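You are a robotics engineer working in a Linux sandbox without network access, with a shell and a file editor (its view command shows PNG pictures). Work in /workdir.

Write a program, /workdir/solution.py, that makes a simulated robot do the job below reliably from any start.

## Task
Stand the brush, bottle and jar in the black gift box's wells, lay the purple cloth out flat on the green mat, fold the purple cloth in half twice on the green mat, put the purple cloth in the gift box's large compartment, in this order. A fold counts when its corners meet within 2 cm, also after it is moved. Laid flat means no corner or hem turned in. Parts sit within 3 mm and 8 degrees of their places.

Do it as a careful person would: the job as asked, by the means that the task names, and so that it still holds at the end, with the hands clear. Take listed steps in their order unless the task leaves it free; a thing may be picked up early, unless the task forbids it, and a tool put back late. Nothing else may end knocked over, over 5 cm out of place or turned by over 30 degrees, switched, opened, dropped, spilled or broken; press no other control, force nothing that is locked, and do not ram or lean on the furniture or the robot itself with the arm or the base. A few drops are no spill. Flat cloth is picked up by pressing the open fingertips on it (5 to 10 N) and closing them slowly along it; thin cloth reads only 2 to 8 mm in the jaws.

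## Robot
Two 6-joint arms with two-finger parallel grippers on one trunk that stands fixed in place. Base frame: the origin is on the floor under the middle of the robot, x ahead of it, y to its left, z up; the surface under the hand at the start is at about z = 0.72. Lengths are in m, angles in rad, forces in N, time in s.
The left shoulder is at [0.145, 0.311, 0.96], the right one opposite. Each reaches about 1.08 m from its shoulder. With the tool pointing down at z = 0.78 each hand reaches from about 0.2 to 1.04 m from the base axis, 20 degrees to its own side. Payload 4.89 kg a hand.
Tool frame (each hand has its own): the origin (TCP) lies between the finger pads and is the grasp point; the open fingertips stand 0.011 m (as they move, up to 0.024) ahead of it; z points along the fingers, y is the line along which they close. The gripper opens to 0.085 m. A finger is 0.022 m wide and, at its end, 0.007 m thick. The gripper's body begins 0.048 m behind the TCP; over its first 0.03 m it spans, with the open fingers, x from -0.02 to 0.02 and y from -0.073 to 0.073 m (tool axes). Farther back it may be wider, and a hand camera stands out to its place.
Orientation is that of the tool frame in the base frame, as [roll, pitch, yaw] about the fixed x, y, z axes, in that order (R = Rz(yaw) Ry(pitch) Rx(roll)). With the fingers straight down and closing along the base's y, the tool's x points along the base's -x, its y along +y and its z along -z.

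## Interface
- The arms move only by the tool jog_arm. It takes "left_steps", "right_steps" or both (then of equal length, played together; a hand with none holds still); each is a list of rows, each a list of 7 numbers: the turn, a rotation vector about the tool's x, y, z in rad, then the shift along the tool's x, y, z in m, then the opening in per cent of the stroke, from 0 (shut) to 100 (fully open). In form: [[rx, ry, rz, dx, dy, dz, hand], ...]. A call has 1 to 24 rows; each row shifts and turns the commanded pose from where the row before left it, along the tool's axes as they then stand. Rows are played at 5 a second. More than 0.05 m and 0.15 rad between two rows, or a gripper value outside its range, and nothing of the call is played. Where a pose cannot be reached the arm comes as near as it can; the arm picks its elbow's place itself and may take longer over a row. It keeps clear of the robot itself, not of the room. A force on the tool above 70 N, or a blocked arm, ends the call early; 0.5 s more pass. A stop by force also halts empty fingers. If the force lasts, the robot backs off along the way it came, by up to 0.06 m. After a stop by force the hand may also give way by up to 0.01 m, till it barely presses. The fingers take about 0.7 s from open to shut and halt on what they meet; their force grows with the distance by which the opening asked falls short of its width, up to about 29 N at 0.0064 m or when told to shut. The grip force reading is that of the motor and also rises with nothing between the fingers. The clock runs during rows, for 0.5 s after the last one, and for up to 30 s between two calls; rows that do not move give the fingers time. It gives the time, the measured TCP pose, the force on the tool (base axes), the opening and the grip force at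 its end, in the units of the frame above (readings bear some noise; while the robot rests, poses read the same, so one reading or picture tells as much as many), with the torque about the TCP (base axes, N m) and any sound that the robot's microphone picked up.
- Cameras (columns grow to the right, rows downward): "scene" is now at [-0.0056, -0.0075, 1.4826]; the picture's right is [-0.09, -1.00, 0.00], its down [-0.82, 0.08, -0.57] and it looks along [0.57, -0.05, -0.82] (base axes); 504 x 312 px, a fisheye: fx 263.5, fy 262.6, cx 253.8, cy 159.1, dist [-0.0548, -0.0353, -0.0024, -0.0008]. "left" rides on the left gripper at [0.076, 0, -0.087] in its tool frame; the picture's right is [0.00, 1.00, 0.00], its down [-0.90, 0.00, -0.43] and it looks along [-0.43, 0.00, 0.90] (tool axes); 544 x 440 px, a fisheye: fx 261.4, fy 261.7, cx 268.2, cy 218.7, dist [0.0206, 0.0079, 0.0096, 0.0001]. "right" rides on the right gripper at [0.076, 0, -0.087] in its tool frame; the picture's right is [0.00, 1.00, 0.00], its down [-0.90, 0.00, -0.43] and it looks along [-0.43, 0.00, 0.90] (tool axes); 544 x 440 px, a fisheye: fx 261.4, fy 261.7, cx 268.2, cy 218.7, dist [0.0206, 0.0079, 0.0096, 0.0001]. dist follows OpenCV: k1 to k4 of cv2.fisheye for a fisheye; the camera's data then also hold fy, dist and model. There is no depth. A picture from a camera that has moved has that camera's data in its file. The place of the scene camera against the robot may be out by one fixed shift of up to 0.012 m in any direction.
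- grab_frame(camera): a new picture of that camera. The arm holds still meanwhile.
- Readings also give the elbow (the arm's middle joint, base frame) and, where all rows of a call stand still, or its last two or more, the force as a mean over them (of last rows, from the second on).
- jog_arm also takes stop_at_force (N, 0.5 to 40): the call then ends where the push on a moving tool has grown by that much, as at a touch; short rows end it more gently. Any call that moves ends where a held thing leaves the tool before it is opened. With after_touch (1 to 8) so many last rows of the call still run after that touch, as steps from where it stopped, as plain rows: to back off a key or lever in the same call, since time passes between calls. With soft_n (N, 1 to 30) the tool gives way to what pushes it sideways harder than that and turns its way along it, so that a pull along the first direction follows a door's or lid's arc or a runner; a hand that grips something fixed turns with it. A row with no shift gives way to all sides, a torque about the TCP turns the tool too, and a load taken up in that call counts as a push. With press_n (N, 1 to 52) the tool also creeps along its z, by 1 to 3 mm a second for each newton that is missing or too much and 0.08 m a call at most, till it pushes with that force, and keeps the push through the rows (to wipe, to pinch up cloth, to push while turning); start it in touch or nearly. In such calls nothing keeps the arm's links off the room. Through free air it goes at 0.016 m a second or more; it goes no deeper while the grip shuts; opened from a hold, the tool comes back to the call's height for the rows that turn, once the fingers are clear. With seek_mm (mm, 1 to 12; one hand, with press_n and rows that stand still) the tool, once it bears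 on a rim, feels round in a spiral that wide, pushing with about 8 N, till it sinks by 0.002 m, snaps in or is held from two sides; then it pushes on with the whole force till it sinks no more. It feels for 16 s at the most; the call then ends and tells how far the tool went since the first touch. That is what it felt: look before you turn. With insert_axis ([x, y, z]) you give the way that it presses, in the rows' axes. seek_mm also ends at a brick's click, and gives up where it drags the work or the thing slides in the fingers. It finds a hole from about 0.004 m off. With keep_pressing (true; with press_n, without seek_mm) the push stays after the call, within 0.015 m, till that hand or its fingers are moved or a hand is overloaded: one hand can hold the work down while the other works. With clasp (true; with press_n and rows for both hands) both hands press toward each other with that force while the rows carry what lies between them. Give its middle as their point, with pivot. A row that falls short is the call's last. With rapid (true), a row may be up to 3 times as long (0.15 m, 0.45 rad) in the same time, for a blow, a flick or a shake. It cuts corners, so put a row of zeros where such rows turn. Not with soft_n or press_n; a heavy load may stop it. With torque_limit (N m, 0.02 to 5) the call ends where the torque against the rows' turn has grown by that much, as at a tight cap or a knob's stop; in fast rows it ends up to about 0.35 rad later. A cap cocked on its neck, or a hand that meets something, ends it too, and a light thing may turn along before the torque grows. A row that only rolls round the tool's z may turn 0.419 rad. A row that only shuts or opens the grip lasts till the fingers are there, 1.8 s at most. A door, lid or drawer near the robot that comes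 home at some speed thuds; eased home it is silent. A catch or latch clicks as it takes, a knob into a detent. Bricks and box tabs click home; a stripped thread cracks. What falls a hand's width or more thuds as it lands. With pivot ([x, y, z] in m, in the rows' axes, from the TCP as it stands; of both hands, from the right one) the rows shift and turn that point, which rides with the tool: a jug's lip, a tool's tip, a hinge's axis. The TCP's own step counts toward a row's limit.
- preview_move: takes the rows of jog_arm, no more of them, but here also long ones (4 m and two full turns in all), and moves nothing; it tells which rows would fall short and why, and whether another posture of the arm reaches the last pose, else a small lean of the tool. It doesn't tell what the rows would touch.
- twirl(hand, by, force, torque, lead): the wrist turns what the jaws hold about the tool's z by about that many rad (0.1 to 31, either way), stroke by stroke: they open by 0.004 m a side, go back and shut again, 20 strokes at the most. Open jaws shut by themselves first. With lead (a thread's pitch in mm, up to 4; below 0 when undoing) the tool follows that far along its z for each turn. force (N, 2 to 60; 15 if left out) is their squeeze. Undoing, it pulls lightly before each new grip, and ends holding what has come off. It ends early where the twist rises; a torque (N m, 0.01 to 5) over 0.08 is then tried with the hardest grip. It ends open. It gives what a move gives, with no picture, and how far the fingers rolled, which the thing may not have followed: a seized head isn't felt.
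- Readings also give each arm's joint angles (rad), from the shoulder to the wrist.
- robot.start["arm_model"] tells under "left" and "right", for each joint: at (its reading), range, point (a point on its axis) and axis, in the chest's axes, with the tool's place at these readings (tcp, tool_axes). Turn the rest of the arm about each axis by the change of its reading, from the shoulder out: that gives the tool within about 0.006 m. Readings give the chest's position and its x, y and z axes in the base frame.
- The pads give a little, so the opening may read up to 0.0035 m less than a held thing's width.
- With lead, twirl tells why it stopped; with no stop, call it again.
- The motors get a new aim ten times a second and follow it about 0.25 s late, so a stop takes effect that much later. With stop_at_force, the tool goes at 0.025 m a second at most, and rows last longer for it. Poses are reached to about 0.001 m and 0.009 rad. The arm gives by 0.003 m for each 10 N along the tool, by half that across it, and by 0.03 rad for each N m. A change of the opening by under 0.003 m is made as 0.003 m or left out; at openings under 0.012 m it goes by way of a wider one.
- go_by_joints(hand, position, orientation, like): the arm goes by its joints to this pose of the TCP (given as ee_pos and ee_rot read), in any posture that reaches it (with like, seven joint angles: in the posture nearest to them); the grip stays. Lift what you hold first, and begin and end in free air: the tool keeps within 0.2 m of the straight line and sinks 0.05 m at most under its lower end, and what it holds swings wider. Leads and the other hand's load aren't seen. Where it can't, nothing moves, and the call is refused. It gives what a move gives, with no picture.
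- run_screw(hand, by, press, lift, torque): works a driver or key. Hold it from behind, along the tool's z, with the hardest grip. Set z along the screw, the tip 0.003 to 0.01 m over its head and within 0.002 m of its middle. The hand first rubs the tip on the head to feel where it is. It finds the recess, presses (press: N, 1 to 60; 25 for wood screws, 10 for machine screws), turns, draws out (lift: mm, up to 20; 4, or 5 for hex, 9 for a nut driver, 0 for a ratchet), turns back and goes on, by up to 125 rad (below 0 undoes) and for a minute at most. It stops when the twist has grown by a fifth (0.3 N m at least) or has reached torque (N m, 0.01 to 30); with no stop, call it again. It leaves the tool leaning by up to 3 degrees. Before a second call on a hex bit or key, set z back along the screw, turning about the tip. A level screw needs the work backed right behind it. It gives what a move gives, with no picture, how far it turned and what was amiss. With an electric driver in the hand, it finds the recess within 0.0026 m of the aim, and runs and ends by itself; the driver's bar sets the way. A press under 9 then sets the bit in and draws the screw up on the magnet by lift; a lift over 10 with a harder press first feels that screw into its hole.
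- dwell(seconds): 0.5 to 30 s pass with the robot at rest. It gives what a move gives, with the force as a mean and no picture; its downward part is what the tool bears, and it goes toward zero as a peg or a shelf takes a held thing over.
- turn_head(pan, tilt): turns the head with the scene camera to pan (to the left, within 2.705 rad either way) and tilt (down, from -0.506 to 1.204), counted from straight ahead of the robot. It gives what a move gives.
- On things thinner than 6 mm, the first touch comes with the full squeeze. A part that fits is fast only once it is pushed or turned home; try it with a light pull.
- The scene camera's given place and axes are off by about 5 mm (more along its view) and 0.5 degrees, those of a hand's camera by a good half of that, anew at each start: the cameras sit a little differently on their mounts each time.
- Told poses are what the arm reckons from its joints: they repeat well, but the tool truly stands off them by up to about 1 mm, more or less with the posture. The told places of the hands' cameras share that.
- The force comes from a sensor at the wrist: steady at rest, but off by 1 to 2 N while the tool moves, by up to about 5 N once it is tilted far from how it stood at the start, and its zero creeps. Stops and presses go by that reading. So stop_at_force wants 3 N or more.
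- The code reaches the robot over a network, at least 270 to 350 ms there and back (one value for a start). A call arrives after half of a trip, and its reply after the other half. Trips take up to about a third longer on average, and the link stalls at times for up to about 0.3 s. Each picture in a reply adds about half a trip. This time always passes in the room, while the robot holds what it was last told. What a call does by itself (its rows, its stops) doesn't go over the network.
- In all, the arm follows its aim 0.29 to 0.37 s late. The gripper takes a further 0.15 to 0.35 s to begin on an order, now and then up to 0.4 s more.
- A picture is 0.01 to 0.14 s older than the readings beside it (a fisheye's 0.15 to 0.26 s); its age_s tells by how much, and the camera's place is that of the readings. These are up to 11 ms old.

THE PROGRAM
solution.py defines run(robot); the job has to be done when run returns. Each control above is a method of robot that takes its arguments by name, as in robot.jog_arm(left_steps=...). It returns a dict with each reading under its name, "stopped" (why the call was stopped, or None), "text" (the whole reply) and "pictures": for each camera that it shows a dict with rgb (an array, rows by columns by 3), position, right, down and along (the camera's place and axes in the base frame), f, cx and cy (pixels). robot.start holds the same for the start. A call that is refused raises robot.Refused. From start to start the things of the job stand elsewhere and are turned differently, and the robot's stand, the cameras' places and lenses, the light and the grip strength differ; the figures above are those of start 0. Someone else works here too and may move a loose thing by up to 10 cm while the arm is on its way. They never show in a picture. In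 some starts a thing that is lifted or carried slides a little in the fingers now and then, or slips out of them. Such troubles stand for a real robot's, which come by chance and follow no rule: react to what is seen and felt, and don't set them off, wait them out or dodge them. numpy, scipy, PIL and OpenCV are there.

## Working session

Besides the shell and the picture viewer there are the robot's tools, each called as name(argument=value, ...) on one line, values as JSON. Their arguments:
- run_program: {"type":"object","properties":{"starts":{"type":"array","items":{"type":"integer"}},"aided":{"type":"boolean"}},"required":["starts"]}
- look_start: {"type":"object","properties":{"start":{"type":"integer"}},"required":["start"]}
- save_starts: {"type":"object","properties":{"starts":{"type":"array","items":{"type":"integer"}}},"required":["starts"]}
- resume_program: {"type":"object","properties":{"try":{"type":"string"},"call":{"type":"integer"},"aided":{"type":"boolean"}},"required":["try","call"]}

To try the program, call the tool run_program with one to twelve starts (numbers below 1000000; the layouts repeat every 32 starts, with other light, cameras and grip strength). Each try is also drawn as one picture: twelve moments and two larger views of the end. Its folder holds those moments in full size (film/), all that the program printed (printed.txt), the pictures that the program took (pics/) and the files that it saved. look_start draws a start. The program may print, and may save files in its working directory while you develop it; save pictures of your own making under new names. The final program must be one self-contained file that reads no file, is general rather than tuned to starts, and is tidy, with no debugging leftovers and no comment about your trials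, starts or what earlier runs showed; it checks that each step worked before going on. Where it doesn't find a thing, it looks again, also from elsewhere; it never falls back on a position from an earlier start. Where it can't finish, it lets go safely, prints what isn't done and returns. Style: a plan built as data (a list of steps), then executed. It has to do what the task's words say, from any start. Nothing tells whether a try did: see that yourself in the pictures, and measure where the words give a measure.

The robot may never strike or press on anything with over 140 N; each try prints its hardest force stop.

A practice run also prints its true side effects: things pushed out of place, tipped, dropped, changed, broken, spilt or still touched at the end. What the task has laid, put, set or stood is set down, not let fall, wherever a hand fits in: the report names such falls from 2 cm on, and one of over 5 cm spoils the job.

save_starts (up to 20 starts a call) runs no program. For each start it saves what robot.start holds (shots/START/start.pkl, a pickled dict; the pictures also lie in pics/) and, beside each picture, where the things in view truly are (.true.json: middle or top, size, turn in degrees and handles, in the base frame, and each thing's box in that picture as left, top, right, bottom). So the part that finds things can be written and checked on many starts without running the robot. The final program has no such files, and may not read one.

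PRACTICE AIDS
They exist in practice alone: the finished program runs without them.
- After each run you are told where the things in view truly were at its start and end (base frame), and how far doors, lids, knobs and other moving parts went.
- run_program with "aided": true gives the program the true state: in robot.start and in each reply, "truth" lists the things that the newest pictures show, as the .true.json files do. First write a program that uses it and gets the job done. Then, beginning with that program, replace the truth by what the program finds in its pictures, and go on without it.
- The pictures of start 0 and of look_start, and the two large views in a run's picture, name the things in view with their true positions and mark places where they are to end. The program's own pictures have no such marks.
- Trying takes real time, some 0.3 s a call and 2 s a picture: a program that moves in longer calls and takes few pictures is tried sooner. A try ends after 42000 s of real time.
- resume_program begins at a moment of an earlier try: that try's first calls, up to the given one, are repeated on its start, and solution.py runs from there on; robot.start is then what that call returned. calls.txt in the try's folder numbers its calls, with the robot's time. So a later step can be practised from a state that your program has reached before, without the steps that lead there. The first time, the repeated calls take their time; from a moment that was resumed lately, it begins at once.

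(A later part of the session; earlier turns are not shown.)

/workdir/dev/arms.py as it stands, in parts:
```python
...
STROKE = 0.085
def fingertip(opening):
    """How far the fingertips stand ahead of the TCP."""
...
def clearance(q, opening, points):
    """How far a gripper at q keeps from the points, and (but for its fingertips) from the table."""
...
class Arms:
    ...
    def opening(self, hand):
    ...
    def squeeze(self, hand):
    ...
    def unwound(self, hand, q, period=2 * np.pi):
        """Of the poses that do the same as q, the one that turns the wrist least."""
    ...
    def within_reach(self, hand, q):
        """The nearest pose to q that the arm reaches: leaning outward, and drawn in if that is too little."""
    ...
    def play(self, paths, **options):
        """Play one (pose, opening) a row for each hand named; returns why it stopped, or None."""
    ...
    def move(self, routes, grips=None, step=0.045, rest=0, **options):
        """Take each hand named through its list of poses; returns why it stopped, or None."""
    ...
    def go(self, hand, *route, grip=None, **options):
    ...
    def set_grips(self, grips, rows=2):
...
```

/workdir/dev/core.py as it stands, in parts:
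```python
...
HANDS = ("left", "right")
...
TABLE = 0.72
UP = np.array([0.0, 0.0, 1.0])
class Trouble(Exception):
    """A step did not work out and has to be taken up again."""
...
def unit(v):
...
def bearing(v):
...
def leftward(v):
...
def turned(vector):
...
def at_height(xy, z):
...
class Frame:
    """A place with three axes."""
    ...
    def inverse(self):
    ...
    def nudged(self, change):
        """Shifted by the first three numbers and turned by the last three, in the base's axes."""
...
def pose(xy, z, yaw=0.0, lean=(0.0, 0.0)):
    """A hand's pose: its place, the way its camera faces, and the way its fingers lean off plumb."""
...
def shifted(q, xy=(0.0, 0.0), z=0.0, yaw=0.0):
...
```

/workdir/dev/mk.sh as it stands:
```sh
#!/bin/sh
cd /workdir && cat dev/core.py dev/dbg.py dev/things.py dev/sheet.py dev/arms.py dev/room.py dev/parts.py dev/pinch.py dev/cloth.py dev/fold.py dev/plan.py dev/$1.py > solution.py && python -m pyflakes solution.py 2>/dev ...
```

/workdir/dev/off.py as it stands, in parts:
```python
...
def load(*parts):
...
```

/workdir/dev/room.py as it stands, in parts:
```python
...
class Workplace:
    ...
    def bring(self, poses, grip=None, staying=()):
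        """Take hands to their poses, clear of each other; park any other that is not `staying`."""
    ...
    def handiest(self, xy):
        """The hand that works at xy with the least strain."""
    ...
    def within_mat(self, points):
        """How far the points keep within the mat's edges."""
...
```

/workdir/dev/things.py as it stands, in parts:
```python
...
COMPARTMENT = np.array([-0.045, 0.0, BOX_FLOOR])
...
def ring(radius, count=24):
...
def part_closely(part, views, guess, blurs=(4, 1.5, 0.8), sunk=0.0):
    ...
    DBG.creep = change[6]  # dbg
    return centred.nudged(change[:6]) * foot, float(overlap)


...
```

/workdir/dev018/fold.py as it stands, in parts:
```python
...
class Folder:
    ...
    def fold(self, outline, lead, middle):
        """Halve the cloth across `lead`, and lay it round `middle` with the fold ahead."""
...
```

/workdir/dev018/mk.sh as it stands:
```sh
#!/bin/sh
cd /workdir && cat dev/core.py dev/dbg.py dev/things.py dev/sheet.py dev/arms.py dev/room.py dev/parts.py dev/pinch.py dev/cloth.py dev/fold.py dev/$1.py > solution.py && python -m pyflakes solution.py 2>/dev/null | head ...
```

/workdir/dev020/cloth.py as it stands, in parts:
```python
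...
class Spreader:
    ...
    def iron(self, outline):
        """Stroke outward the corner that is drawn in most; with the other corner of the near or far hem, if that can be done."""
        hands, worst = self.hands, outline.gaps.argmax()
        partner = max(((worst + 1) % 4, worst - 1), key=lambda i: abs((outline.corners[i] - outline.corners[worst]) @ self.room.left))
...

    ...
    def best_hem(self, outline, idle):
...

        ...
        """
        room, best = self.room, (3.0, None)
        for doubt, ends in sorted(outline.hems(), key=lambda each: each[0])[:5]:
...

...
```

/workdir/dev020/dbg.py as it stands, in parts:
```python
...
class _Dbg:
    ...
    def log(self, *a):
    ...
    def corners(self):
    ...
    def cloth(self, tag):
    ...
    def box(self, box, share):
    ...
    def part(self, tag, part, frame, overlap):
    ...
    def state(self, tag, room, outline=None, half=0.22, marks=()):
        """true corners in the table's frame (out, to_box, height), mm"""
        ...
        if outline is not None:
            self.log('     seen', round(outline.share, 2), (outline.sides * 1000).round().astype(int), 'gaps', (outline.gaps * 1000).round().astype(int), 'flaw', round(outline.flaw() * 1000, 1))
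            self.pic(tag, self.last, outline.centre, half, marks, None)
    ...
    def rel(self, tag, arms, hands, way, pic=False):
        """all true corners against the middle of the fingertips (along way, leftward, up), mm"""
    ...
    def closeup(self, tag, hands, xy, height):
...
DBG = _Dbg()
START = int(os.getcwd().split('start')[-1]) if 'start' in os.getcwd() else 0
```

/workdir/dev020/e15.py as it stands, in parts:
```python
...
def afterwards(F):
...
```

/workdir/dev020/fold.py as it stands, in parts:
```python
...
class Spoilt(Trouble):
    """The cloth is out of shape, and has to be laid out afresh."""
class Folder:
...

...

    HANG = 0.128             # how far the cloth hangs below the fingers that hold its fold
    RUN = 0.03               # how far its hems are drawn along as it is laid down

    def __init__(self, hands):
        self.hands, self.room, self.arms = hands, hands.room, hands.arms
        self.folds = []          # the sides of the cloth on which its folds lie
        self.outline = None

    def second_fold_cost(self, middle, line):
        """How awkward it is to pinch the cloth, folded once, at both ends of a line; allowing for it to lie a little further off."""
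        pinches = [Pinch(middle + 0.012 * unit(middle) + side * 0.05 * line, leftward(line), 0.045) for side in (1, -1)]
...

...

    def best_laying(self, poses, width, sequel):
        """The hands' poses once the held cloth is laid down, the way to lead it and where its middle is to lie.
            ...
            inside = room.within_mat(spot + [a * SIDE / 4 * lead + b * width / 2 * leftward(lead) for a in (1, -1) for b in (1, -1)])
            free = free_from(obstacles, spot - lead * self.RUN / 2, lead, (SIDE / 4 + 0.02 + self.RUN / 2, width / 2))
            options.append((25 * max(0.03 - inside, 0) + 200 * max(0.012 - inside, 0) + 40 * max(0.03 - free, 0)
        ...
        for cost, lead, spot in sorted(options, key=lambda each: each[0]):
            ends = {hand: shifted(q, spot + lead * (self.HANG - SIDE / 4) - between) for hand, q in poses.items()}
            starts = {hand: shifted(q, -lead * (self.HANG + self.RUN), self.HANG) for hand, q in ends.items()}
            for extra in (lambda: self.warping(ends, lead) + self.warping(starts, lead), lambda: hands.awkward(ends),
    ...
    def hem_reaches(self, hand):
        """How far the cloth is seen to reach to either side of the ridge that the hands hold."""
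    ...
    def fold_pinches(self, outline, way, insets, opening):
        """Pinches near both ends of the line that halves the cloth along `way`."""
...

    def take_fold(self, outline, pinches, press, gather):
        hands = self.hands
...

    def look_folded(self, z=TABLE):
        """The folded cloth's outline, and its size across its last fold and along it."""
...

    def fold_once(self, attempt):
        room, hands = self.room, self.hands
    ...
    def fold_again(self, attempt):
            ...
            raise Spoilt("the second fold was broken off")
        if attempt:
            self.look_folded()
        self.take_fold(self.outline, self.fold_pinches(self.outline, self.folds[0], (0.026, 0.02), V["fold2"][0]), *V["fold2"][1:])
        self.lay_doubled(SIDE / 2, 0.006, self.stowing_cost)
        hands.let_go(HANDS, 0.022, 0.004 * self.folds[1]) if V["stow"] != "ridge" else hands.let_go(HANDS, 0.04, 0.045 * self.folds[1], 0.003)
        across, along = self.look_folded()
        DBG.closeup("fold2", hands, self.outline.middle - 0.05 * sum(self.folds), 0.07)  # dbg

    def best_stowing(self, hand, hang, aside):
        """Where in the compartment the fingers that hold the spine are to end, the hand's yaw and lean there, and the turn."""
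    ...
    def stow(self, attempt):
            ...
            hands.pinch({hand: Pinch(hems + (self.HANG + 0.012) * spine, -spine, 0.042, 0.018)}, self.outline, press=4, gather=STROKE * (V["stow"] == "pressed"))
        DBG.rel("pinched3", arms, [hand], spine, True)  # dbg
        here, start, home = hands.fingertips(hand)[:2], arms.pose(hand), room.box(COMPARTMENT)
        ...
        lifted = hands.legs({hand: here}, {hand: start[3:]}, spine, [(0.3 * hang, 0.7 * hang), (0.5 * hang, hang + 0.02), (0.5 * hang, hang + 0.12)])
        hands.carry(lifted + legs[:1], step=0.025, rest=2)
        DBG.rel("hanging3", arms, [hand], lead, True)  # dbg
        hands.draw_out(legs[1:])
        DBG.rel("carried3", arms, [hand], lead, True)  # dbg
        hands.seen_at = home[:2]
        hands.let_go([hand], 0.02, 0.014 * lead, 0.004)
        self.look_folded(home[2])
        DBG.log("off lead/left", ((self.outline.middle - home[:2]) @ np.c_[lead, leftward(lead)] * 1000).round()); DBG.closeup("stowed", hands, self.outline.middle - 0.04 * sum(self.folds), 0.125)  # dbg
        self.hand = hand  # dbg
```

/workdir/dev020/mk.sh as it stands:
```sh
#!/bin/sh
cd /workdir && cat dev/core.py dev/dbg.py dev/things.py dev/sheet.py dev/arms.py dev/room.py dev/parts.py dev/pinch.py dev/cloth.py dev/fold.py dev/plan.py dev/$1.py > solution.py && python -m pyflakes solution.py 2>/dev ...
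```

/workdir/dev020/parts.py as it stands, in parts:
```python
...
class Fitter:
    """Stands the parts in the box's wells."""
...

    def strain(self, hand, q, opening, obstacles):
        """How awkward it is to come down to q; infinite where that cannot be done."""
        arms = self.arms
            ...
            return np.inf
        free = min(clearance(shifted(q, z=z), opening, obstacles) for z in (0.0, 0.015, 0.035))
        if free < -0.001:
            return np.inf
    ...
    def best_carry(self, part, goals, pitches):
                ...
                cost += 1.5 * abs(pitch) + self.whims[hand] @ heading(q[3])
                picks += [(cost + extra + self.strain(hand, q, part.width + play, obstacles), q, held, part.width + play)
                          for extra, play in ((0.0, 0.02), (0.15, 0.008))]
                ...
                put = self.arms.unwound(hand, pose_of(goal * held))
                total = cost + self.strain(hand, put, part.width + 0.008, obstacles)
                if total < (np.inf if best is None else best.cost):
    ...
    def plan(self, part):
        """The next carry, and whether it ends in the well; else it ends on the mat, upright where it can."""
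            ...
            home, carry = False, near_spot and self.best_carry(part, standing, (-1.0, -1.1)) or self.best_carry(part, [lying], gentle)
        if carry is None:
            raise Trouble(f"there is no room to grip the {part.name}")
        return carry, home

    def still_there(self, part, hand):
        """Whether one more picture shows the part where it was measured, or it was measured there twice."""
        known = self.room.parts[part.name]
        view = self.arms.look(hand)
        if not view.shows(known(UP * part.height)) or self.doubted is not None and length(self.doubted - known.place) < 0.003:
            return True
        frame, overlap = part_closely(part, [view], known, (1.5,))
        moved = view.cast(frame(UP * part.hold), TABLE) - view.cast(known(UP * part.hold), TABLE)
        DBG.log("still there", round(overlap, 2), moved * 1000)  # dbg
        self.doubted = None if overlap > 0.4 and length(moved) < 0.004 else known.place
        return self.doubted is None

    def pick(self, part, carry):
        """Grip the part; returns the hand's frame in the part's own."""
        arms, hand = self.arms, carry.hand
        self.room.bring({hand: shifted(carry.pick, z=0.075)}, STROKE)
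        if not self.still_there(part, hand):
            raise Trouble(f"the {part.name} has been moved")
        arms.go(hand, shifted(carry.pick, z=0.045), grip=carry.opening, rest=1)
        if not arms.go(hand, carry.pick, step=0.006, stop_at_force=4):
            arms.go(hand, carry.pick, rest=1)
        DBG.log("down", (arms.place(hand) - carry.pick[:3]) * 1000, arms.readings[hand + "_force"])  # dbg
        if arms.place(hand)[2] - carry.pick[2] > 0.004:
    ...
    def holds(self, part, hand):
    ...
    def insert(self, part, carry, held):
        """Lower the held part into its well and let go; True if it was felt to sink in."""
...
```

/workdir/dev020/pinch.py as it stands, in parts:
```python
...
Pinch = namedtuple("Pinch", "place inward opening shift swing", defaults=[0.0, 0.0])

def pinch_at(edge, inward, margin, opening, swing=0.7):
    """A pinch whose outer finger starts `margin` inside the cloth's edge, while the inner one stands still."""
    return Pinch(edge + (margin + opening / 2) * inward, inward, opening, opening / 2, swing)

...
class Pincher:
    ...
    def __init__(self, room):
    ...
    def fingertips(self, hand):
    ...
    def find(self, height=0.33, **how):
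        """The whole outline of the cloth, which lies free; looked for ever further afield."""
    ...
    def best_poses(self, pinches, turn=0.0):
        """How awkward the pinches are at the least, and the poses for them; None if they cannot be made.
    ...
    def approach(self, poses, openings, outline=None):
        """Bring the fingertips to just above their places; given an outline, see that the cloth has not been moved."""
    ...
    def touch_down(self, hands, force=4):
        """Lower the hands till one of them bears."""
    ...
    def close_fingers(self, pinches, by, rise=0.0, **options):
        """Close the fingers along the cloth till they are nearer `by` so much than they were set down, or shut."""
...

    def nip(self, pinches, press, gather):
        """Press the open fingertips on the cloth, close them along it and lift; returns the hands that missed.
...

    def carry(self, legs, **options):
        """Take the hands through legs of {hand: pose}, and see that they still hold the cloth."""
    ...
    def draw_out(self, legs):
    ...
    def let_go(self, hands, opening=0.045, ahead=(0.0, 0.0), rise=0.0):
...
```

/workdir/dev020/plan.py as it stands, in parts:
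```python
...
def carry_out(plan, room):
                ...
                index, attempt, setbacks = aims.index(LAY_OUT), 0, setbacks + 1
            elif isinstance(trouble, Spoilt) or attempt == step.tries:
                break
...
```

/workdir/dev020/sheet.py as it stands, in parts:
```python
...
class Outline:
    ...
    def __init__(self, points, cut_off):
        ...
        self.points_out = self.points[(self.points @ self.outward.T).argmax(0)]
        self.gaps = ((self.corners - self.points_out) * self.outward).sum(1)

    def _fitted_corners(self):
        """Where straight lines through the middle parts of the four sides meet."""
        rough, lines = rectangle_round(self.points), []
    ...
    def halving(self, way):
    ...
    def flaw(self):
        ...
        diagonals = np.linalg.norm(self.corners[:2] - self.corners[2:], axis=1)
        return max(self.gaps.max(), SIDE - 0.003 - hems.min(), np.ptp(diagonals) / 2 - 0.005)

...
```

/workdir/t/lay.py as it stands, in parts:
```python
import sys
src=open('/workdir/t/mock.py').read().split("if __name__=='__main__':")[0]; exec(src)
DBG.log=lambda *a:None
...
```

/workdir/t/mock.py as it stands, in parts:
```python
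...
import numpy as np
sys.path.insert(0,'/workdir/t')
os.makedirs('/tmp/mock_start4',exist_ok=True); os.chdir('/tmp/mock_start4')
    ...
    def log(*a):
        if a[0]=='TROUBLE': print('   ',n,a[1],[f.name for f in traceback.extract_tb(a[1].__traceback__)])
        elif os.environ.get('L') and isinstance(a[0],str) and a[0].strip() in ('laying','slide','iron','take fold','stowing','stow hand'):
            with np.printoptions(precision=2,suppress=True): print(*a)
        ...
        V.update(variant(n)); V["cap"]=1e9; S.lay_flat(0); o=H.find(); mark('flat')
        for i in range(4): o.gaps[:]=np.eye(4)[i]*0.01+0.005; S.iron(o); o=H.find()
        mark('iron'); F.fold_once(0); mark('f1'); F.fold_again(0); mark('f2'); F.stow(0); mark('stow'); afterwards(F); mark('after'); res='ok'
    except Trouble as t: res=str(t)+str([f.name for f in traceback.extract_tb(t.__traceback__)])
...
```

```bash
cd /workdir && cat > /tmp/sub.py <<'EOF'
def sub(path, old, new, count=1):
    s = open(path).read()
    assert s.count(old) >= 1, (path, old)
    open(path, 'w').write(s.replace(old, new, count))
def between(path, first, last, new):
    """replace from the start of `first` up to (not including) `last`"""
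    s = open(path).read(); i = s.index(first); j = len(s) if last is None else s.index(last, i + 1)
    open(path, 'w').write(s[:i] + new + s[j:])
EOF
cp /tmp/sub.py t/sub.py; python - <<'EOF'
import sys; sys.path.insert(0,'/workdir/t')
from sub import *
# parts
sub('dev/things.py', "return centred.nudged(change[:6]) * foot, float(overlap)", "return centred.nudged(change[:6]) * foot, float(overlap * (change[6] < 0.3))")
sub('dev/parts.py', '''        if carry is None:
            raise Trouble(f"there is no room to grip the {part.name}")
        return carry, home
''', '''        if carry is None:
            self.draw_clear(part)
            raise Trouble(f"there was no room to grip the {part.name}")
        return carry, home

    def draw_clear(self, part):
        """Press the fingertips on a part, and draw it a little way from what hems it in."""
        room, arms, frame = self.room, self.arms, self.room.parts[part.name]
        points, obstacles = frame(np.vstack([piece.points for piece in part.pieces])), room.obstacles(part)
        middle, body = frame(UP * part.height / 2)[:2], np.vstack([np.linspace(a, b, 8) for a, b in zip(points, points[::-1])])[:, :2]

        def freedom(way):
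            gaps = [np.linalg.norm(obstacles[:, None, :2] - body - share * way, axis=2).min() for share in (0.3, 0.6, 1.0)]
            return np.mean(gaps) + 0.1 * way @ unit(room.mat - middle)
        way, hand = max(ring(0.03, 16), key=freedom), room.handiest(middle)
        q = arms.unwound(hand, pose(middle, points[:, 2].max() + fingertip(0.012), bearing(leftward(way))), np.pi)
        q = arms.within_reach(hand, q)
        q = shifted(q, -q[4:] * fingertip(0.012))
        DBG.log("draw clear", way, q)  # dbg
        room.bring({hand: shifted(q, z=0.06)}, 0.012)
        arms.go(hand, shifted(q, z=0.012), rest=1)
        arms.go(hand, shifted(q, z=-0.012), step=0.004, stop_at_force=3)
        arms.go(hand, shifted(arms.pose(hand), way), step=0.004, press_n=4)
        arms.go(hand, shifted(arms.pose(hand), z=0.05))
        room.parts[part.name] = Frame(frame.place + at_height(way, 0), frame.axes)
''')
# sheet: bluntness
sub('dev/sheet.py', '''        self.gaps = ((self.corners - self.points_out) * self.outward).sum(1)
''', '''        self.gaps = ((self.corners - self.points_out) * self.outward).sum(1)
        widths = [np.ptp(self.points[(self.points - point) @ way > -0.003] @ leftward(way)) for point, way in zip(self.points_out, self.outward)]
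        self.faults = np.maximum(self.gaps, np.subtract(widths, 0.011))      # a corner that is turned in is blunt
''')
sub('dev/sheet.py', "return max(self.gaps.max(), SIDE - 0.003", "return max(self.faults.max(), SIDE - 0.003")
sub('dev/cloth.py', "outline.gaps.argmax()", "outline.faults.argmax()")
sub('dev/cloth.py', "room, best = self.room, (3.0, None)", "room, best = self.room, (3.7, None)")
sub('dev/dbg.py', "(outline.gaps * 1000).round().astype(int), 'flaw'", "(outline.gaps * 1000).round().astype(int), (outline.faults * 1000).round().astype(int), 'flaw'")
sub('t/mock.py', "o.gaps[:]=", "o.faults[:]=")

# pinch
sub('dev/pinch.py', '''

def pinch_at(''', '''
# The fingers bear on the cloth with `press` while they close by `gather`; then they rise by `ease`, and shut.
Nip = namedtuple("Nip", "press gather ease", defaults=[STROKE, 0.0])


def pinch_at(''')
between('dev/pinch.py', "    def nip(self", "    def carry(self", '''    def nip(self, pinches, how):
        """Press the open fingertips on the cloth, close them along it and lift; returns the hands that missed."""
        arms = self.arms
        self.touch_down(pinches)
        if how.gather and self.close_fingers(pinches, how.gather, press_n=how.press):
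            self.close_fingers(pinches, how.gather, press_n=how.press)
        DBG.log("     press", tuple(how), [(hand, arms.readings[hand + "_force"], arms.readings[hand + "_moment"], round(float(self.fingertips(hand)[2] - TABLE), 4), arms.opening(hand)) for hand in pinches])  # dbg
        if how.ease:
            self.close_fingers(pinches, STROKE, how.ease)
            DBG.log("     shut", [(hand, arms.readings[hand + "_force"], round(float(self.fingertips(hand)[2] - TABLE), 4), arms.opening(hand)) for hand in pinches])  # dbg
        with contextlib.suppress(Slip):
            arms.move({hand: [shifted(arms.pose(hand), z=0.015)] for hand in pinches}, step=0.008, rest=1)
        DBG.log("     nip", [(hand, arms.pose(hand)[3:].round(2).tolist(), arms.opening(hand), arms.squeeze(hand)) for hand in pinches])  # dbg
        return [hand for hand in pinches if not self.holds(hand)]

    def pinch(self, pinches, outline=None, turn=0.0, how=Nip(7)):
        """Take hold of the cloth. With an outline, that is done exactly there; else a hand that misses has a wider try."""
        arms, poses = self.arms, self.best_poses(pinches, turn)[1]
        if poses is None:
            raise Trouble("there is no room to pinch the purple cloth")
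        self.approach(poses, {hand: pinches[hand].opening for hand in poses}, outline)
        missed = self.nip(pinches, how)
        if missed and outline is None:
            wider = {hand: pinches[hand]._replace(opening=pinches[hand].opening + 0.012, shift=pinches[hand].shift * 1.25) for hand in missed}
            arms.set_grips({hand: wider[hand].opening for hand in missed})
            arms.move({hand: [shifted(poses[hand], pinch.shift / 4 * pinch.inward, 0.016)] for hand, pinch in wider.items()}, rest=1)
            missed = self.nip(wider, Nip(how.press + 2))
        elif missed and how.gather:
            self.unpinch({hand: pinch.inward for hand, pinch in pinches.items()}, 0.055, 0.0)
        if missed:
            raise Trouble("the fingers missed the purple cloth")

''')
EOF
grep -n "flat v\|pinched\|reaches\|hanging\|carried\|FOLDED\|laying\|shut\|press 0.0[23]" runs/020_start36/log.txt | cut -c1-230 | tail -32
```

```text
95: 545.4 flat v 64 open 0.99 top 12 sides [293 294 295 285] dg [414 411] [[177, -138, 1], [-111, -192, 1], [-164, 97, 2], [127, 143, 2]]
100: 575.6      pinched v 69 [0.0023, 0.002] [[127, -147, -12], [129, 148, -13], [-130, 152, -12], [-130, -142, -12]]
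101: 575.6      reaches [132. 135. 129. 132.]
102: 575.6      laying 0.07 lead [-0.1658 -0.9862] at [0.452 0.014]
103: 580.6      hanging v 70 [0.0023, 0.002] [[-15, 147, -128], [9, -146, -129], [12, -153, -132], [20, 140, -132]]
104: 584.6      carried v 71 [0.0023, 0.002] [[-128, 149, -1], [-132, -145, -4], [-128, -153, -4], [-127, 144, -3]]
108: 600.4 FOLDED1 [(4, [-1, 4, 2]), (8, [-5, 6, 0])]
111: 617.5      press 0.029 [('left', [0.3, 0.0, 4.7], 0.0035, 0.0183), ('right', [0.6, 0.7, 4.5], 0.0037, 0.0183)]
112: 625.7      shut [('left', [-0.7, 0.7, 7.1], 0.0038, 0.0084), ('right', [0.3, 0.5, 4.4], 0.0038, 0.0035)]
114: 627.2      pinched v 78 [0.0052, 0.0035] [[127, 57, -9], [-109, 86, -15], [-124, 82, -15], [130, 63, -15]]
115: 627.2      reaches [132. 124. 127. 127.]
116: 627.2      laying 0.6 lead [-0.9892  0.1465] at [ 0.524 -0.014]
117: 634.6      hanging v 79 [0.0049, 0.0035] [[-25, -46, -117], [-5, -77, -123], [-9, -75, -135], [-20, -60, -133]]
118: 638.6      carried v 80 [0.0049, 0.0041] [[-121, -55, 4], [-112, -84, -1], [-132, -75, -5], [-133, -68, -3]]
122: 656.6 FOLDED2 31 [[3, 15, 13], [12, -14, 8], [-7, -3, 4], [-8, 2, 6]]
129: 711.4      pinched3 v 89 [0.0032] [[-120, -45, -6], [-114, -72, -9], [-132, -60, -13], [-133, -53, -11]]
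131: 719.2      hanging3 v 90 [0.0032] [[-21, -52, -122], [7, -68, -131], [3, -75, -136], [-15, -67, -133]]
132: 724.6      carried3 v 91 [0.0032] [[-118, -62, 6], [-128, -72, -5], [-133, -72, -2], [-136, -65, -2]]
135: 737.8 FOLDED2 20 [[11, 5, 26], [0, -4, 15], [-5, -4, 17], [-6, 3, 18]]
150: 792.2 FOLDED2 24 [[0, 9, 34], [2, -5, 14], [-2, -5, 17], [-1, 2, 18]]
156: 824.5 FOLDED2 16 [[0, 7, 24], [3, -5, 14], [-2, -5, 16], [-2, 2, 17]]
```

```bash
cd /workdir && for d in runs/020_start*; do echo "== $d"; sed -n '/flat v/,$p' $d/log.txt | grep "press 0\|  shut\|FOLDED1" | head -8 | cut -c7-190 | sed "s/'left', //; s/'right', //"; done 2>/dev/null | head -80
```

```text
== runs/020_start33
      press 0.031 [([-1.1, -0.8, 7.4], 0.0029, 0.0157), ([-0.3, -0.6, 6.6], 0.0017, 0.0151)]
      shut [([-0.5, -0.1, 3.6], 0.0028, 0.0024), ([0.6, -0.1, 3.8], 0.0016, 0.0024)]
 FOLDED1 [(4, [0, -3, 2]), (6, [1, -4, 5])]
      press 0.029 [([-1.5, 0.8, 10.7], 0.0039, 0.0184), ([1.6, 0.1, 10.3], 0.0048, 0.0184)]
      shut [([1.4, 0.6, 7.1], 0.0043, 0.0076), ([-1.1, -0.1, 6.8], 0.0046, 0.0043)]
      press 0.0 [([-1.0, -0.5, 1.8], 0.0037, 0.0416)]
      shut [([-0.9, -0.1, 1.1], 0.0053, 0.0043)]
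== runs/020_start34
== runs/020_start35
      press 0.031 [([0.3, 0.5, 7.1], 0.0023, 0.0147), ([0.3, 0.2, 6.7], 0.0021, 0.0152)]
      shut [([0.2, -0.2, 3.5], 0.0021, 0.0023), ([-0.1, 0.4, 3.3], 0.0015, 0.0023)]
 FOLDED1 [(7, [-5, -3, 3]), (20, [12, -16, 2])]
      press 0.029 [([0.3, -1.8, 11.4], 0.0036, 0.0129), ([1.3, -0.3, 10.0], 0.0041, 0.0115)]
      shut [([1.1, -1.0, 6.1], 0.0036, 0.006), ([0.2, -0.4, 7.4], 0.0038, 0.0044)]
      press 0.0 [([-0.2, -0.2, 1.9], 0.0041, 0.0421)]
      shut [([0.0, 0.1, 0.0], 0.0058, 0.0044)]
== runs/020_start36
      press 0.085 [([0.2, 0.8, 0.9], 0.0013, 0.0023), ([0.4, 1.8, 7.7], 0.0022, 0.002)]
 FOLDED1 [(4, [-1, 4, 2]), (8, [-5, 6, 0])]
      press 0.029 [([0.3, 0.0, 4.7], 0.0035, 0.0183), ([0.6, 0.7, 4.5], 0.0037, 0.0183)]
      shut [([-0.7, 0.7, 7.1], 0.0038, 0.0084), ([0.3, 0.5, 4.4], 0.0038, 0.0035)]
      press 0.085 [([-1.9, -0.1, 4.0], 0.0041, 0.0049)]
== runs/020_start39
      press 0.085 [([-1.2, -1.9, 12.5], 0.0015, 0.0024), ([0.8, 0.3, 6.9], 0.0015, 0.0036)]
 FOLDED1 [(11, [4, 9, -4]), (6, [4, 4, -3])]
      press 0.085 [([0.7, 0.8, 10.2], 0.0032, 0.0036), ([1.2, 0.5, 2.4], 0.0032, 0.0048)]
      press 0.085 [([-2.7, 1.0, 8.4], 0.0033, 0.0027)]
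== runs/020_start42
      press 0.085 [([-0.5, -1.4, 6.2], 0.0015, 0.0024), ([1.1, -0.2, 6.1], 0.0013, 0.0028)]
 FOLDED1 [(8, [-5, -5, 4]), (4, [-1, -2, 3])]
      press 0.029 [([1.5, 0.6, 10.0], 0.0033, 0.0136), ([1.2, 0.3, 10.6], 0.0041, 0.0128)]
      shut [([-0.5, 0.0, 6.6], 0.0032, 0.0032), ([0.5, 0.0, 7.0], 0.0044, 0.0048)]
      press 0.0 [([-0.7, 0.1, 3.1], 0.0038, 0.042)]
      shut [([-0.4, -0.4, 2.8], 0.0063, 0.0036)]
== runs/020_start45
      press 0.031 [([-1.0, 1.3, 8.1], 0.0022, 0.0157), ([0.3, 1.7, 6.2], 0.0019, 0.0151)]
      shut [([-0.8, 1.3, 3.2], 0.002, 0.0023), ([-0.5, 1.3, 2.4], 0.0019, 0.0023)]
 FOLDED1 [(6, [6, -2, -1]), (15, [5, 1, -14])]
      press 0.029 [([-1.5, -0.4, 7.9], 0.0042, 0.0176), ([0.6, 1.1, 6.7], 0.0039, 0.018)]
      shut [([-1.9, -3.0, 4.6], 0.0043, 0.0095), ([0.5, 3.9, 3.0], 0.0039, 0.004)]
      press 0.085 [([-2.0, 1.4, 5.1], 0.0064, 0.0065)]
== runs/020_start48
== runs/020_start50
      press 0.031 [([0.7, 0.4, 3.2], 0.0019, 0.0164), ([1.4, 1.0, 7.0], 0.0012, 0.0164)]
      shut [([-0.1, 0.4, 1.0], 0.0019, 0.0024), ([0.0, 0.6, 3.4], 0.0011, 0.0024)]
 FOLDED1 [(6, [1, -6, 0]), (16, [6, -2, -15])]
      press 0.029 [([1.1, -0.8, 9.4], 0.0036, 0.0136), ([0.6, 1.9, 9.9], 0.0032, 0.0132)]
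      shut [([0.4, 0.8, 8.1], 0.0037, 0.0064), ([-0.5, 0.8, 8.0], 0.0035, 0.0044)]
      press 0.085 [([-1.1, -0.2, 4.6], 0.0045, 0.0076)]
      press 0.085 [([-3.6, -0.4, 10.1], 0.0065, 0.0072)]
== runs/020_start51
== runs/020_start57
      press 0.085 [([-0.6, -0.3, 1.7], 0.0017, 0.0023), ([-1.8, 0.1, 9.8], 0.0016, 0.0023)]
 FOLDED1 [(11, [6, -1, -9]), (7, [1, -6, -4])]
      press 0.085 [([-0.9, -0.7, 7.9], 0.0036, 0.0023), ([0.1, -0.9, 11.8], 0.0034, 0.0032)]
      press 0.0 [([0.4, -0.2, 0.0], 0.0098, 0.042)]
      shut [([-0.9, -0.5, 0.6], 0.0129, 0.0023)]
== runs/020_start63
      press 0.085 [([0.2, -0.7, 4.8], 0.0018, 0.0024), ([1.2, -1.4, 8.1], 0.0012, 0.0024)]
 FOLDED1 [(5, [-1, 4, 1]), (11, [-5, 8, 6])]
      press 0.029 [([-1.5, -0.4, 8.9], 0.0042, 0.0147), ([-0.4, 1.6, 13.2], 0.003, 0.0143)]
      shut [([-0.7, 1.5, 4.8], 0.004, 0.0059), ([-2.5, 0.7, 17.7], 0.0029, 0.0024)]
      press 0.085 [([-0.6, -1.2, 4.4], 0.0062, 0.0059)]
```

```bash
cd /workdir && python - <<'EOF'
import sys; sys.path.insert(0,'/workdir/t')
from sub import *
F='dev/fold.py'
between(F, "    HANG = 0.128", "    def second_fold_cost", '''    def __init__(self, hands):
        self.hands, self.room, self.arms = hands, hands.room, hands.arms
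        self.folds = []          # the sides of the cloth on which its folds lie
        self.hang = 0.132        # how far the cloth reaches from the fingers that hold its fold
        self.outline = None

''')
sub(F, "def best_laying(self, poses, width, sequel):", "def best_laying(self, poses, width, run, sequel):")
sub(F, "spot - lead * self.RUN / 2, lead, (SIDE / 4 + 0.02 + self.RUN / 2, width / 2))", "spot - lead * run / 2, lead, (SIDE / 4 + 0.02 + run / 2, width / 2))")
sub(F, "lead * (self.HANG - SIDE / 4)", "lead * (self.hang - SIDE / 4)")
sub(F, "-lead * (self.HANG + self.RUN), self.HANG)", "-lead * (self.hang + run), self.hang)")
between(F, "    def take_fold(", "    def look_folded(", '''    def take_fold(self, outline, pinches, how):
        """Pinch up a ridge on the line of the fold, and see that as much cloth lies to either side of it."""
        hands = self.hands
        DBG.log("     take fold", pinches["left"].opening, tuple(how), round(hands.best_poses(pinches)[0], 2))  # dbg
        hands.pinch(pinches, outline, how=how)
        reaches = np.array([reach for hand in HANDS for reach in self.hem_reaches(hand)] or [self.hang])
        DBG.rel("pinched", self.arms, HANDS, pinches["left"].inward, True); DBG.log("     reaches", (reaches * 1000).round())  # dbg
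        if np.ptp(reaches) > 0.017 or not 0.116 < reaches.mean() < 0.145:
            hands.unpinch({hand: pinch.inward for hand, pinch in pinches.items()}, 0.06, 0.0)
            raise Trouble("the fingers did not catch the line of the fold")
        self.hang = reaches.mean() - 0.002

    def lay_doubled(self, width, run, low, sequel):
        """Lift the cloth by the ridge that the hands hold, and lay it on the mat with that fold ahead.

        Its hems are first drawn along for `run`, which takes the slack out of the lower layer.
        """
        arms, hands, hang = self.arms, self.hands, self.hang
        poses = {hand: pose(hands.fingertips(hand), TABLE + 0.028, arms.pose(hand)[3], arms.pose(hand)[4:]) for hand in HANDS}
        ends, lead, hands.seen_at = self.best_laying(poses, width, run, sequel)
        path = [(hang + run + 0.02, hang + 0.03), (hang + run, hang), (hang + 0.55 * run, hang - 0.009), (hang + 0.05 * run, hang - 0.02),
                (0.65 * hang, 0.55 * hang), (0.043, 0.03), (0.022, low + 0.002), (0.0, low)]
        turns = {hand: q[3:] for hand, q in poses.items()}
        lifted, legs = (hands.legs({hand: q[:2] for hand, q in places.items()}, turns, lead, way, line=lead)
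                        for places, way in ((poses, [(0.0, hang + 0.03)]), (ends, path)))
        hands.carry(lifted + legs[:1], step=0.025, rest=3)
        DBG.rel("hanging", arms, HANDS, lead, True)  # dbg
        hands.carry(legs[1:], step=0.025)
        DBG.rel("carried", arms, HANDS, lead, True); DBG.log("       lean", [(arms.pose(hand)[4:] @ np.c_[lead, leftward(lead)]).round(2) for hand in HANDS], [hands.fingertips(hand).round(4) for hand in HANDS])  # dbg
        self.folds.append(lead)

''')
between(F, "    def fold_once(", "    def best_stowing(", '''    def look_at_packet(self, z=TABLE):
        """See that the layers of the cloth, folded twice, lie on each other."""
        sizes = self.look_folded(z)
        neat = 0.134 < min(sizes) and max(sizes) < 0.16 and self.outline.gaps.max() < 0.012
        DBG.log("     neat", neat); neat = neat or V["lenient"]  # dbg
        if not neat:
            raise Spoilt("the corners of the purple cloth do not meet")

    def pat_corners(self, hand=None):
        """Press down the four corners where they lie on each other, for they may be curled."""
        index = (self.outline.outward @ sum(self.folds)).argmin()
        inward = -self.outline.outward[index]
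        place = self.outline.corners[index] + 0.021 * inward
        self.hands.pat(hand or self.room.handiest(place), place, inward)

    def fold_once(self, attempt):
        room, hands = self.room, self.hands
        self.folds, outline = [], hands.find()
        DBG.state("flat", room, outline, 0.18)  # dbg
        if outline.flaw() > 0.013 or room.within_mat(outline.points) < 0:
            raise Spoilt("the purple cloth no longer lies flat on the mat")
        options = [self.fold_pinches(outline, way, (0.02, 0.02), V["fold1"][0]) for way in (room.out, room.left)]
        self.take_fold(outline, options[hands.best_poses(options[0])[1] is None], Nip(*V["fold1"][1:3], V["fold1"][3] / (1 + attempt)))
        self.lay_doubled(SIDE, 0.06, 0.004, self.second_fold_cost)
        hands.let_go(HANDS, 0.04, 0.045 * self.folds[0], 0.003)
        across, along = self.look_folded()
        if not (0.138 < across < 0.158 and 0.275 < along < 0.308):
            raise Spoilt("the first fold is askew")

    def fold_again(self, attempt):
        hands = self.hands
        if len(self.folds) != 1:
            raise Spoilt("the second fold was broken off")
        if attempt:
            self.look_folded()
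        pinches = self.fold_pinches(self.outline, self.folds[0], (0.026, 0.02), V["fold2"][0])
        self.take_fold(self.outline, pinches, Nip(*V["fold2"][1:3], V["fold2"][3] / (1 + attempt)))
        self.lay_doubled(SIDE / 2, V["run"], 0.006, self.stowing_cost)
        hands.let_go(HANDS, 0.022, 0.004 * self.folds[1])
        self.look_folded()
        DBG.closeup("fold2", hands, self.outline.middle - 0.05 * sum(self.folds), 0.07)  # dbg
        self.pat_corners()
        self.look_at_packet()

''')
between(F, "        if attempt:\n            self.look_folded()\n        hems", "        DBG.rel(\"pinched3\"", '''        if attempt:
            self.look_at_packet()
        hems, edge = self.outline.halving(self.folds[1])
        spine = self.folds[1] = unit(edge - hems)
        hands.pinch({hand: Pinch(hems + (self.hang + 0.012) * spine, -spine, 0.042, 0.018)}, self.outline, how=Nip(6) if attempt > 1 else Nip(0, 0.0, 0.002))
''')
between(F, "        hands.carry(lifted + legs[:1], step=0.025, rest=2)\n        DBG.rel(\"hanging3\"", None, '''        try:
            hands.carry(lifted + legs[:1], step=0.025, rest=2)
            DBG.rel("hanging3", arms, [hand], lead, True)  # dbg
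            hands.draw_out(legs[1:])
        except Trouble as trouble:
            raise Spoilt(trouble) from None
        DBG.rel("carried3", arms, [hand], lead, True)  # dbg
        hands.seen_at = home[:2]
        hands.let_go([hand], 0.02, 0.014 * lead, 0.004)
        self.look_folded(home[2])
        self.pat_corners(hand)
        self.look_at_packet(home[2])
        DBG.log("off lead/left", ((self.outline.middle - home[:2]) @ np.c_[lead, leftward(lead)] * 1000).round()); DBG.closeup("stowed", hands, self.outline.middle - 0.04 * sum(self.folds), 0.125)  # dbg
        if np.abs((room.box.inverse()(at_height(self.outline.points, home[2])) - COMPARTMENT)[:, :2]).max() > 0.1:
            raise Trouble("the purple cloth does not lie wholly in the compartment")
''')
sub('dev/pinch.py', '''    def carry(self, legs''', '''    def pat(self, hand, xy, way):
        """Press the fingertips on the cloth at xy, where there is room for them."""
        arms, poses = self.arms, self.best_poses({hand: Pinch(xy, way, 0.012, swing=0.7)})[1]
        DBG.log("     pat", hand, bool(poses))  # dbg
        if poses:
            self.approach({hand: shifted(poses[hand], z=0.018)}, {hand: 0.012})
            self.touch_down([hand], 3)
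            arms.play({hand: [(arms.pose(hand), 0.012)] * 6}, press_n=5)
            arms.go(hand, shifted(arms.pose(hand), z=0.05))

    def carry(self, legs''')
sub('dev/plan.py', '''            elif isinstance(trouble, Spoilt) or attempt == step.tries:''', '''            elif attempt == step.tries and step.aim.startswith("stand"): index, attempt = index + 1, 0  # dbg
            elif isinstance(trouble, Spoilt) or attempt == step.tries:''')
open('dev/e16.py','w').write('''
ORDER = [34, 64, 69, 70, 72, 73, 75, 76, 78, 79, 81, 84]
K = ORDER.index(START) if START in ORDER else 0


def variant(k):
    return dict(budget=520, cap=1e9, edge=k % 2, lenient=True, run=[0.09, 0.09, 0.125][k % 3],
                fold1=[(0.052, 7, 0.026, 0.0045), (0.046, 7, 0.026, 0.0045)][k // 2 % 2],
                fold2=[(0.052, 10, 0.026, 0.0058), (0.046, 10, 0.026, 0.0058), (0.06, 10, 0.024, 0.0058), (0.052, 10, 0.026, 0.0075)][k % 4])


V = variant(K)
_run = run


def run(robot):
    DBG.log(V)
    try:
        _run(robot)
    except (Trouble, SystemExit) as t:
        DBG.log('END', t)
    except Exception:
        DBG.log(traceback.format_exc()); print('crash')
    DBG.log('real', time.time() - DBG.t0)
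''')
sub('t/mock.py', "afterwards(F); mark('after'); ", "")
sub('t/mock.py', "'stow hand')", "'stow hand','pat')")
EOF
sh dev/mk.sh e16 && L=1 python t/mock.py 0 5 6 8 9 11 12 14 15 17 20 2 19 31 2>&1 | grep -v "take fold\|iron" | cut -c1-220
```

```text
     slide [0.2  0.06] 0.0 0.0 0.0287999999999386
     laying 0.79 lead [-0.  1.] at [ 0.77 -0.2 ]
     laying 0.69 lead [-1.  0.] at [ 0.65 -0.15]
     pat right True
     stow hand left box hand left
     stowing [1.17, 0.0, 3.31, 0.63]
     pat left True
     slide [ 0.23 -0.1 ] 0.0 0.0 0.09679999999979898
     laying 0.8 lead [0. 1.] at [ 0.77 -0.2 ]
     laying 0.71 lead [1. 0.] at [ 0.65 -0.2 ]
     pat right True
     stow hand left box hand left
     stowing [0.01, 0.3, 3.61, 1.32]
     pat left True
     slide [-0.03 -0.04] 0.0 0.0 0.0
     laying 0.1 lead [-0.  1.] at [ 0.43 -0.15]
     laying 0.63 lead [-1.  0.] at [ 0.55 -0.01]
     pat right True
     stow hand right box hand right
     stowing [0.02, 1.41, 3.65, 0.33]
     pat right True
     slide [0.23 0.02] 0.0 0.0 0.0031999999999930036
     laying 0.83 lead [0. 1.] at [ 0.72 -0.1 ]
     laying 0.68 lead [-1.  0.] at [ 0.65 -0.1 ]
     pat right True
     stow hand left box hand left
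     stowing [1.56, 0.01, 3.3, 0.61]
     pat left True
     slide [-0.03 -0.07] 0.0 0.0 0.0
     laying 0.15 lead [ 0. -1.] at [0.45 0.12]
     laying 0.61 lead [-1.  0.] at [0.55 0.01]
     pat left True
     stow hand right box hand right
     stowing [0.08, 1.06, 3.71, 0.4]
     pat right True
     slide [ 0.24 -0.02] 0.0 0.0 0.2887999999994222
     laying 0.79 lead [0. 1.] at [ 0.77 -0.2 ]
     laying 0.97 lead [-1.  0.] at [ 0.7 -0.2]
     pat right True
     stow hand left box hand left
     stowing [0.24, 0.56, 4.57, 0.07]
     pat left True
     laying 0.15 lead [ 0. -1.] at [0.45 0.12]
     laying 0.62 lead [-1.  0.] at [0.55 0.01]
     pat left True
     stow hand right box hand right
     stowing [1.5, 0.6, 3.28, 0.03]
     pat right True
     laying 0.15 lead [ 0. -1.] at [0.45 0.12]
     laying 0.63 lead [-1.  0.] at [0.55 0.01]
     pat left True
     stow hand right box hand right
     stowing [0.02, 1.62, 3.61, 0.3]
     pat right True
     slide [0.21 0.08] 0.0 0.0 0.28879999999942263
     laying 0.48 lead [0. 1.] at [ 0.77 -0.23]
     laying 0.85 lead [-1.  0.] at [ 0.7 -0.2]
     pat right True
     stow hand right box hand left
     stowing [0.32, 0.07, 3.84, 0.64]
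     pat right True
     slide [0.18 0.06] 0.0 0.0 0.07999999999983338
     laying 0.79 lead [0. 1.] at [ 0.77 -0.2 ]
     laying 0.73 lead [-1.  0.] at [ 0.65 -0.18]
     pat right True
     stow hand right box hand left
     stowing [0.29, 0.14, 4.1, 0.6]
     pat right True
     slide [0.18 0.09] 0.0 0.0 0.07999999999983261
     laying 0.84 lead [0. 1.] at [ 0.75 -0.21]
     laying 0.8 lead [-1.  0.] at [ 0.65 -0.21]
     pat right True
     stow hand right box hand left
     stowing [0.32, 0.0, 3.81, 0.63]
     pat right True
     slide [ 0.26 -0.06] 0.0 0.0 0.2887999999994211
     laying 0.64 lead [0. 1.] at [ 0.77 -0.2 ]
     laying 0.98 lead [-1. -0.] at [ 0.7 -0.2]
     pat right True
     stow hand left box hand left
     stowing [0.32, 0.63, 4.59, 0.0]
     pat left True
     laying 2.42 lead [0. 1.] at [ 0.77 -0.3 ]
     laying 1.96 lead [-1. -0.] at [ 0.7 -0.3]
     pat right True
     stow hand right box hand left
     stowing [1.6, 0.01, 3.32, 0.64]
     pat right True
     laying 0.15 lead [-0.71  0.71] at [0.53 0.14]
     laying 0.82 lead [0.71 0.71] at [0.58 0.19]
     pat left True
     stow hand right box hand right
     stowing [1.86, 0.57, 3.36, 1.52]
     pat right True
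```

```bash
cd /workdir && cat > t/dc.py <<'EOF'
import sys; sys.argv=sys.argv[:1]
__name__='x'; exec(open('/workdir/t/mock.py').read())
T,r,room=setup(2); F=Fitter(room)
for part,fr in ((BRUSH,room.box*Frame((0.03,0.118,-0.008),turned(UP*np.pi/2))),(BRUSH,room.box*Frame((0.028,0.0,0.004),np.eye(3))),(JAR,room.box*Frame((0.03,0.08,0.004),np.eye(3))),(BOTTLE,room.box*Frame((0.0,0.117,0.008),turned([0,np.pi/2,0])))):
    room.parts={part.name:fr}; F.whims={h:np.zeros(2) for h in HANDS}
    try: print(F.plan(part)[0].cost)
    except Trouble as t: print(t, (room.box.inverse()(room.parts[part.name].place)-room.box.inverse()(fr.place)).round(3))
    try: print('  then',F.plan(part)[0].cost)
    except Trouble as t: print('  then',t)
EOF
python t/dc.py; mkdir -p dev021 && cp dev/*.py dev021/
```

```text
0.09684152370448948
  then 0.09684152370448948
0.01754897906399632
  then 0.01754897906399632
0.11796447395601423
  then 0.11796447395601423
0.1255183112623387
  then 0.1255183112623387
```

```bash
cd /workdir && sed -i 's/Frame((0.03,0.118,-0.008)/Frame((0.03,0.117,-0.008)/; s/(BRUSH,room.box\*Frame((0.028,0.0,0.004),np.eye(3)))/(BRUSH,room.box*Frame((-0.125,0.0,0.004),np.eye(3))),(BRUSH,room.box*Frame((0.03,0.115,-0.008),turned(UP*np.pi\/2)))/' t/dc.py && python t/dc.py; grep -n "measure brush" runs/020_start34/log.txt | tail -2; python - <<'EOF'
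import pickle,glob,numpy as np
f=sorted(glob.glob('/workdir/runs/020_start34/d/v*.pkl'))[-1]
T=pickle.load(open(f,'rb'))['truth']; print(T['velvet brush']); print(T['black gift box'])
EOF
```

```text
0.0668340004231527
  then 0.0668340004231527
1.1017707415135138
  then 1.1017707415135138
0.06681890104940887
  then 0.06681890104940887
0.11796447395601423
  then 0.11796447395601423
0.1255183112623387
  then 0.1255183112623387
37: 294.8 measure brush 0.95 [-0.6 -0.1  1.8] 3 0
40: 307.8 measure brush 0.94 [-0.6  0.1  2. ] 6 0
{'name': 'velvet brush', 'centre': [0.857, 0.011, 0.743], 'size': [0.034, 0.1, 0.03], 'yaw': -91.0, 'tilt': 0, 'foot_top_z': [0.728, 0.758]}
{'name': 'black gift box', 'centre': [0.758, 0.18, 0.743], 'size': [0.29, 0.2, 0.03], 'yaw': -93.0, 'tilt': 0, 'foot_top_z': [0.728, 0.758]}
```

```bash
cd /workdir && python - <<'EOF'
import sys; sys.path.insert(0,'/workdir/t')
from sub import *
P='dev/parts.py'
sub(P,'''    def strain(self, hand, q, opening, obstacles):
        """How awkward it is to come down to q; infinite where that cannot be done."""''','''    def strain(self, hand, q, width, play, obstacles):
        """How awkward it is to come down to q with the fingers `play` wider than `width`; infinite where that cannot be done."""''')
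sub(P,'''        free = min(clearance(shifted(q, z=z), opening, obstacles) for z in (0.0, 0.015, 0.035))
        if free < -0.001:''','''        free = min(clearance(shifted(q, z=z), width + play, obstacles) for z in (0.0, 0.015, 0.035))
        if free < -0.001 or any(clearance(q, width + share * play, obstacles) < -0.001 for share in (0.0, 0.5)):''')
sub(P,"self.strain(hand, q, part.width + play, obstacles)","self.strain(hand, q, part.width, play, obstacles)")
sub(P,"self.strain(hand, put, part.width + 0.008, obstacles)","self.strain(hand, put, part.width, 0.008, obstacles)")
sub('t/dc.py',"for part,fr in (","for part,fr in ((BRUSH,Frame((0.857,0.011,0.728),turned(UP*np.radians(-91)))),")
EOF
sh dev/mk.sh e16; python t/dc.py; ls t | tr '\n' ' '
```

```text
0.022614207450937673
  then 0.022614207450937673
0.4385710925267813
  then 0.4385710925267813
there was no room to grip the brush [ 0.03  -0.001  0.   ]
  then 0.8652164470164707
0.06681890104940887
  then 0.06681890104940887
0.11796447395601423
  then 0.11796447395601423
there was no room to grip the bottle [0.001 0.03  0.   ]
  then 0.20357998681959086
a1.py apex.py bl.py blunt.py box3.py c1.py c2.py c3.py c4.py c5.py col.py corn.py creep.py cu.py dc.py err.pkl flat.py hem.py hm.py inl.py j.py l19.py lay.py lay2.py m2.py mock.py outl.pkl p1.py prof.py pv.py reach.py seat.py seat2.py shear.py short.py sides.py sub.py top.py trans.py v1.py v2.py v3.py v4.py v5.py w1.py w2.py w3.py wb.py wells.py z.py zoom.py 
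```

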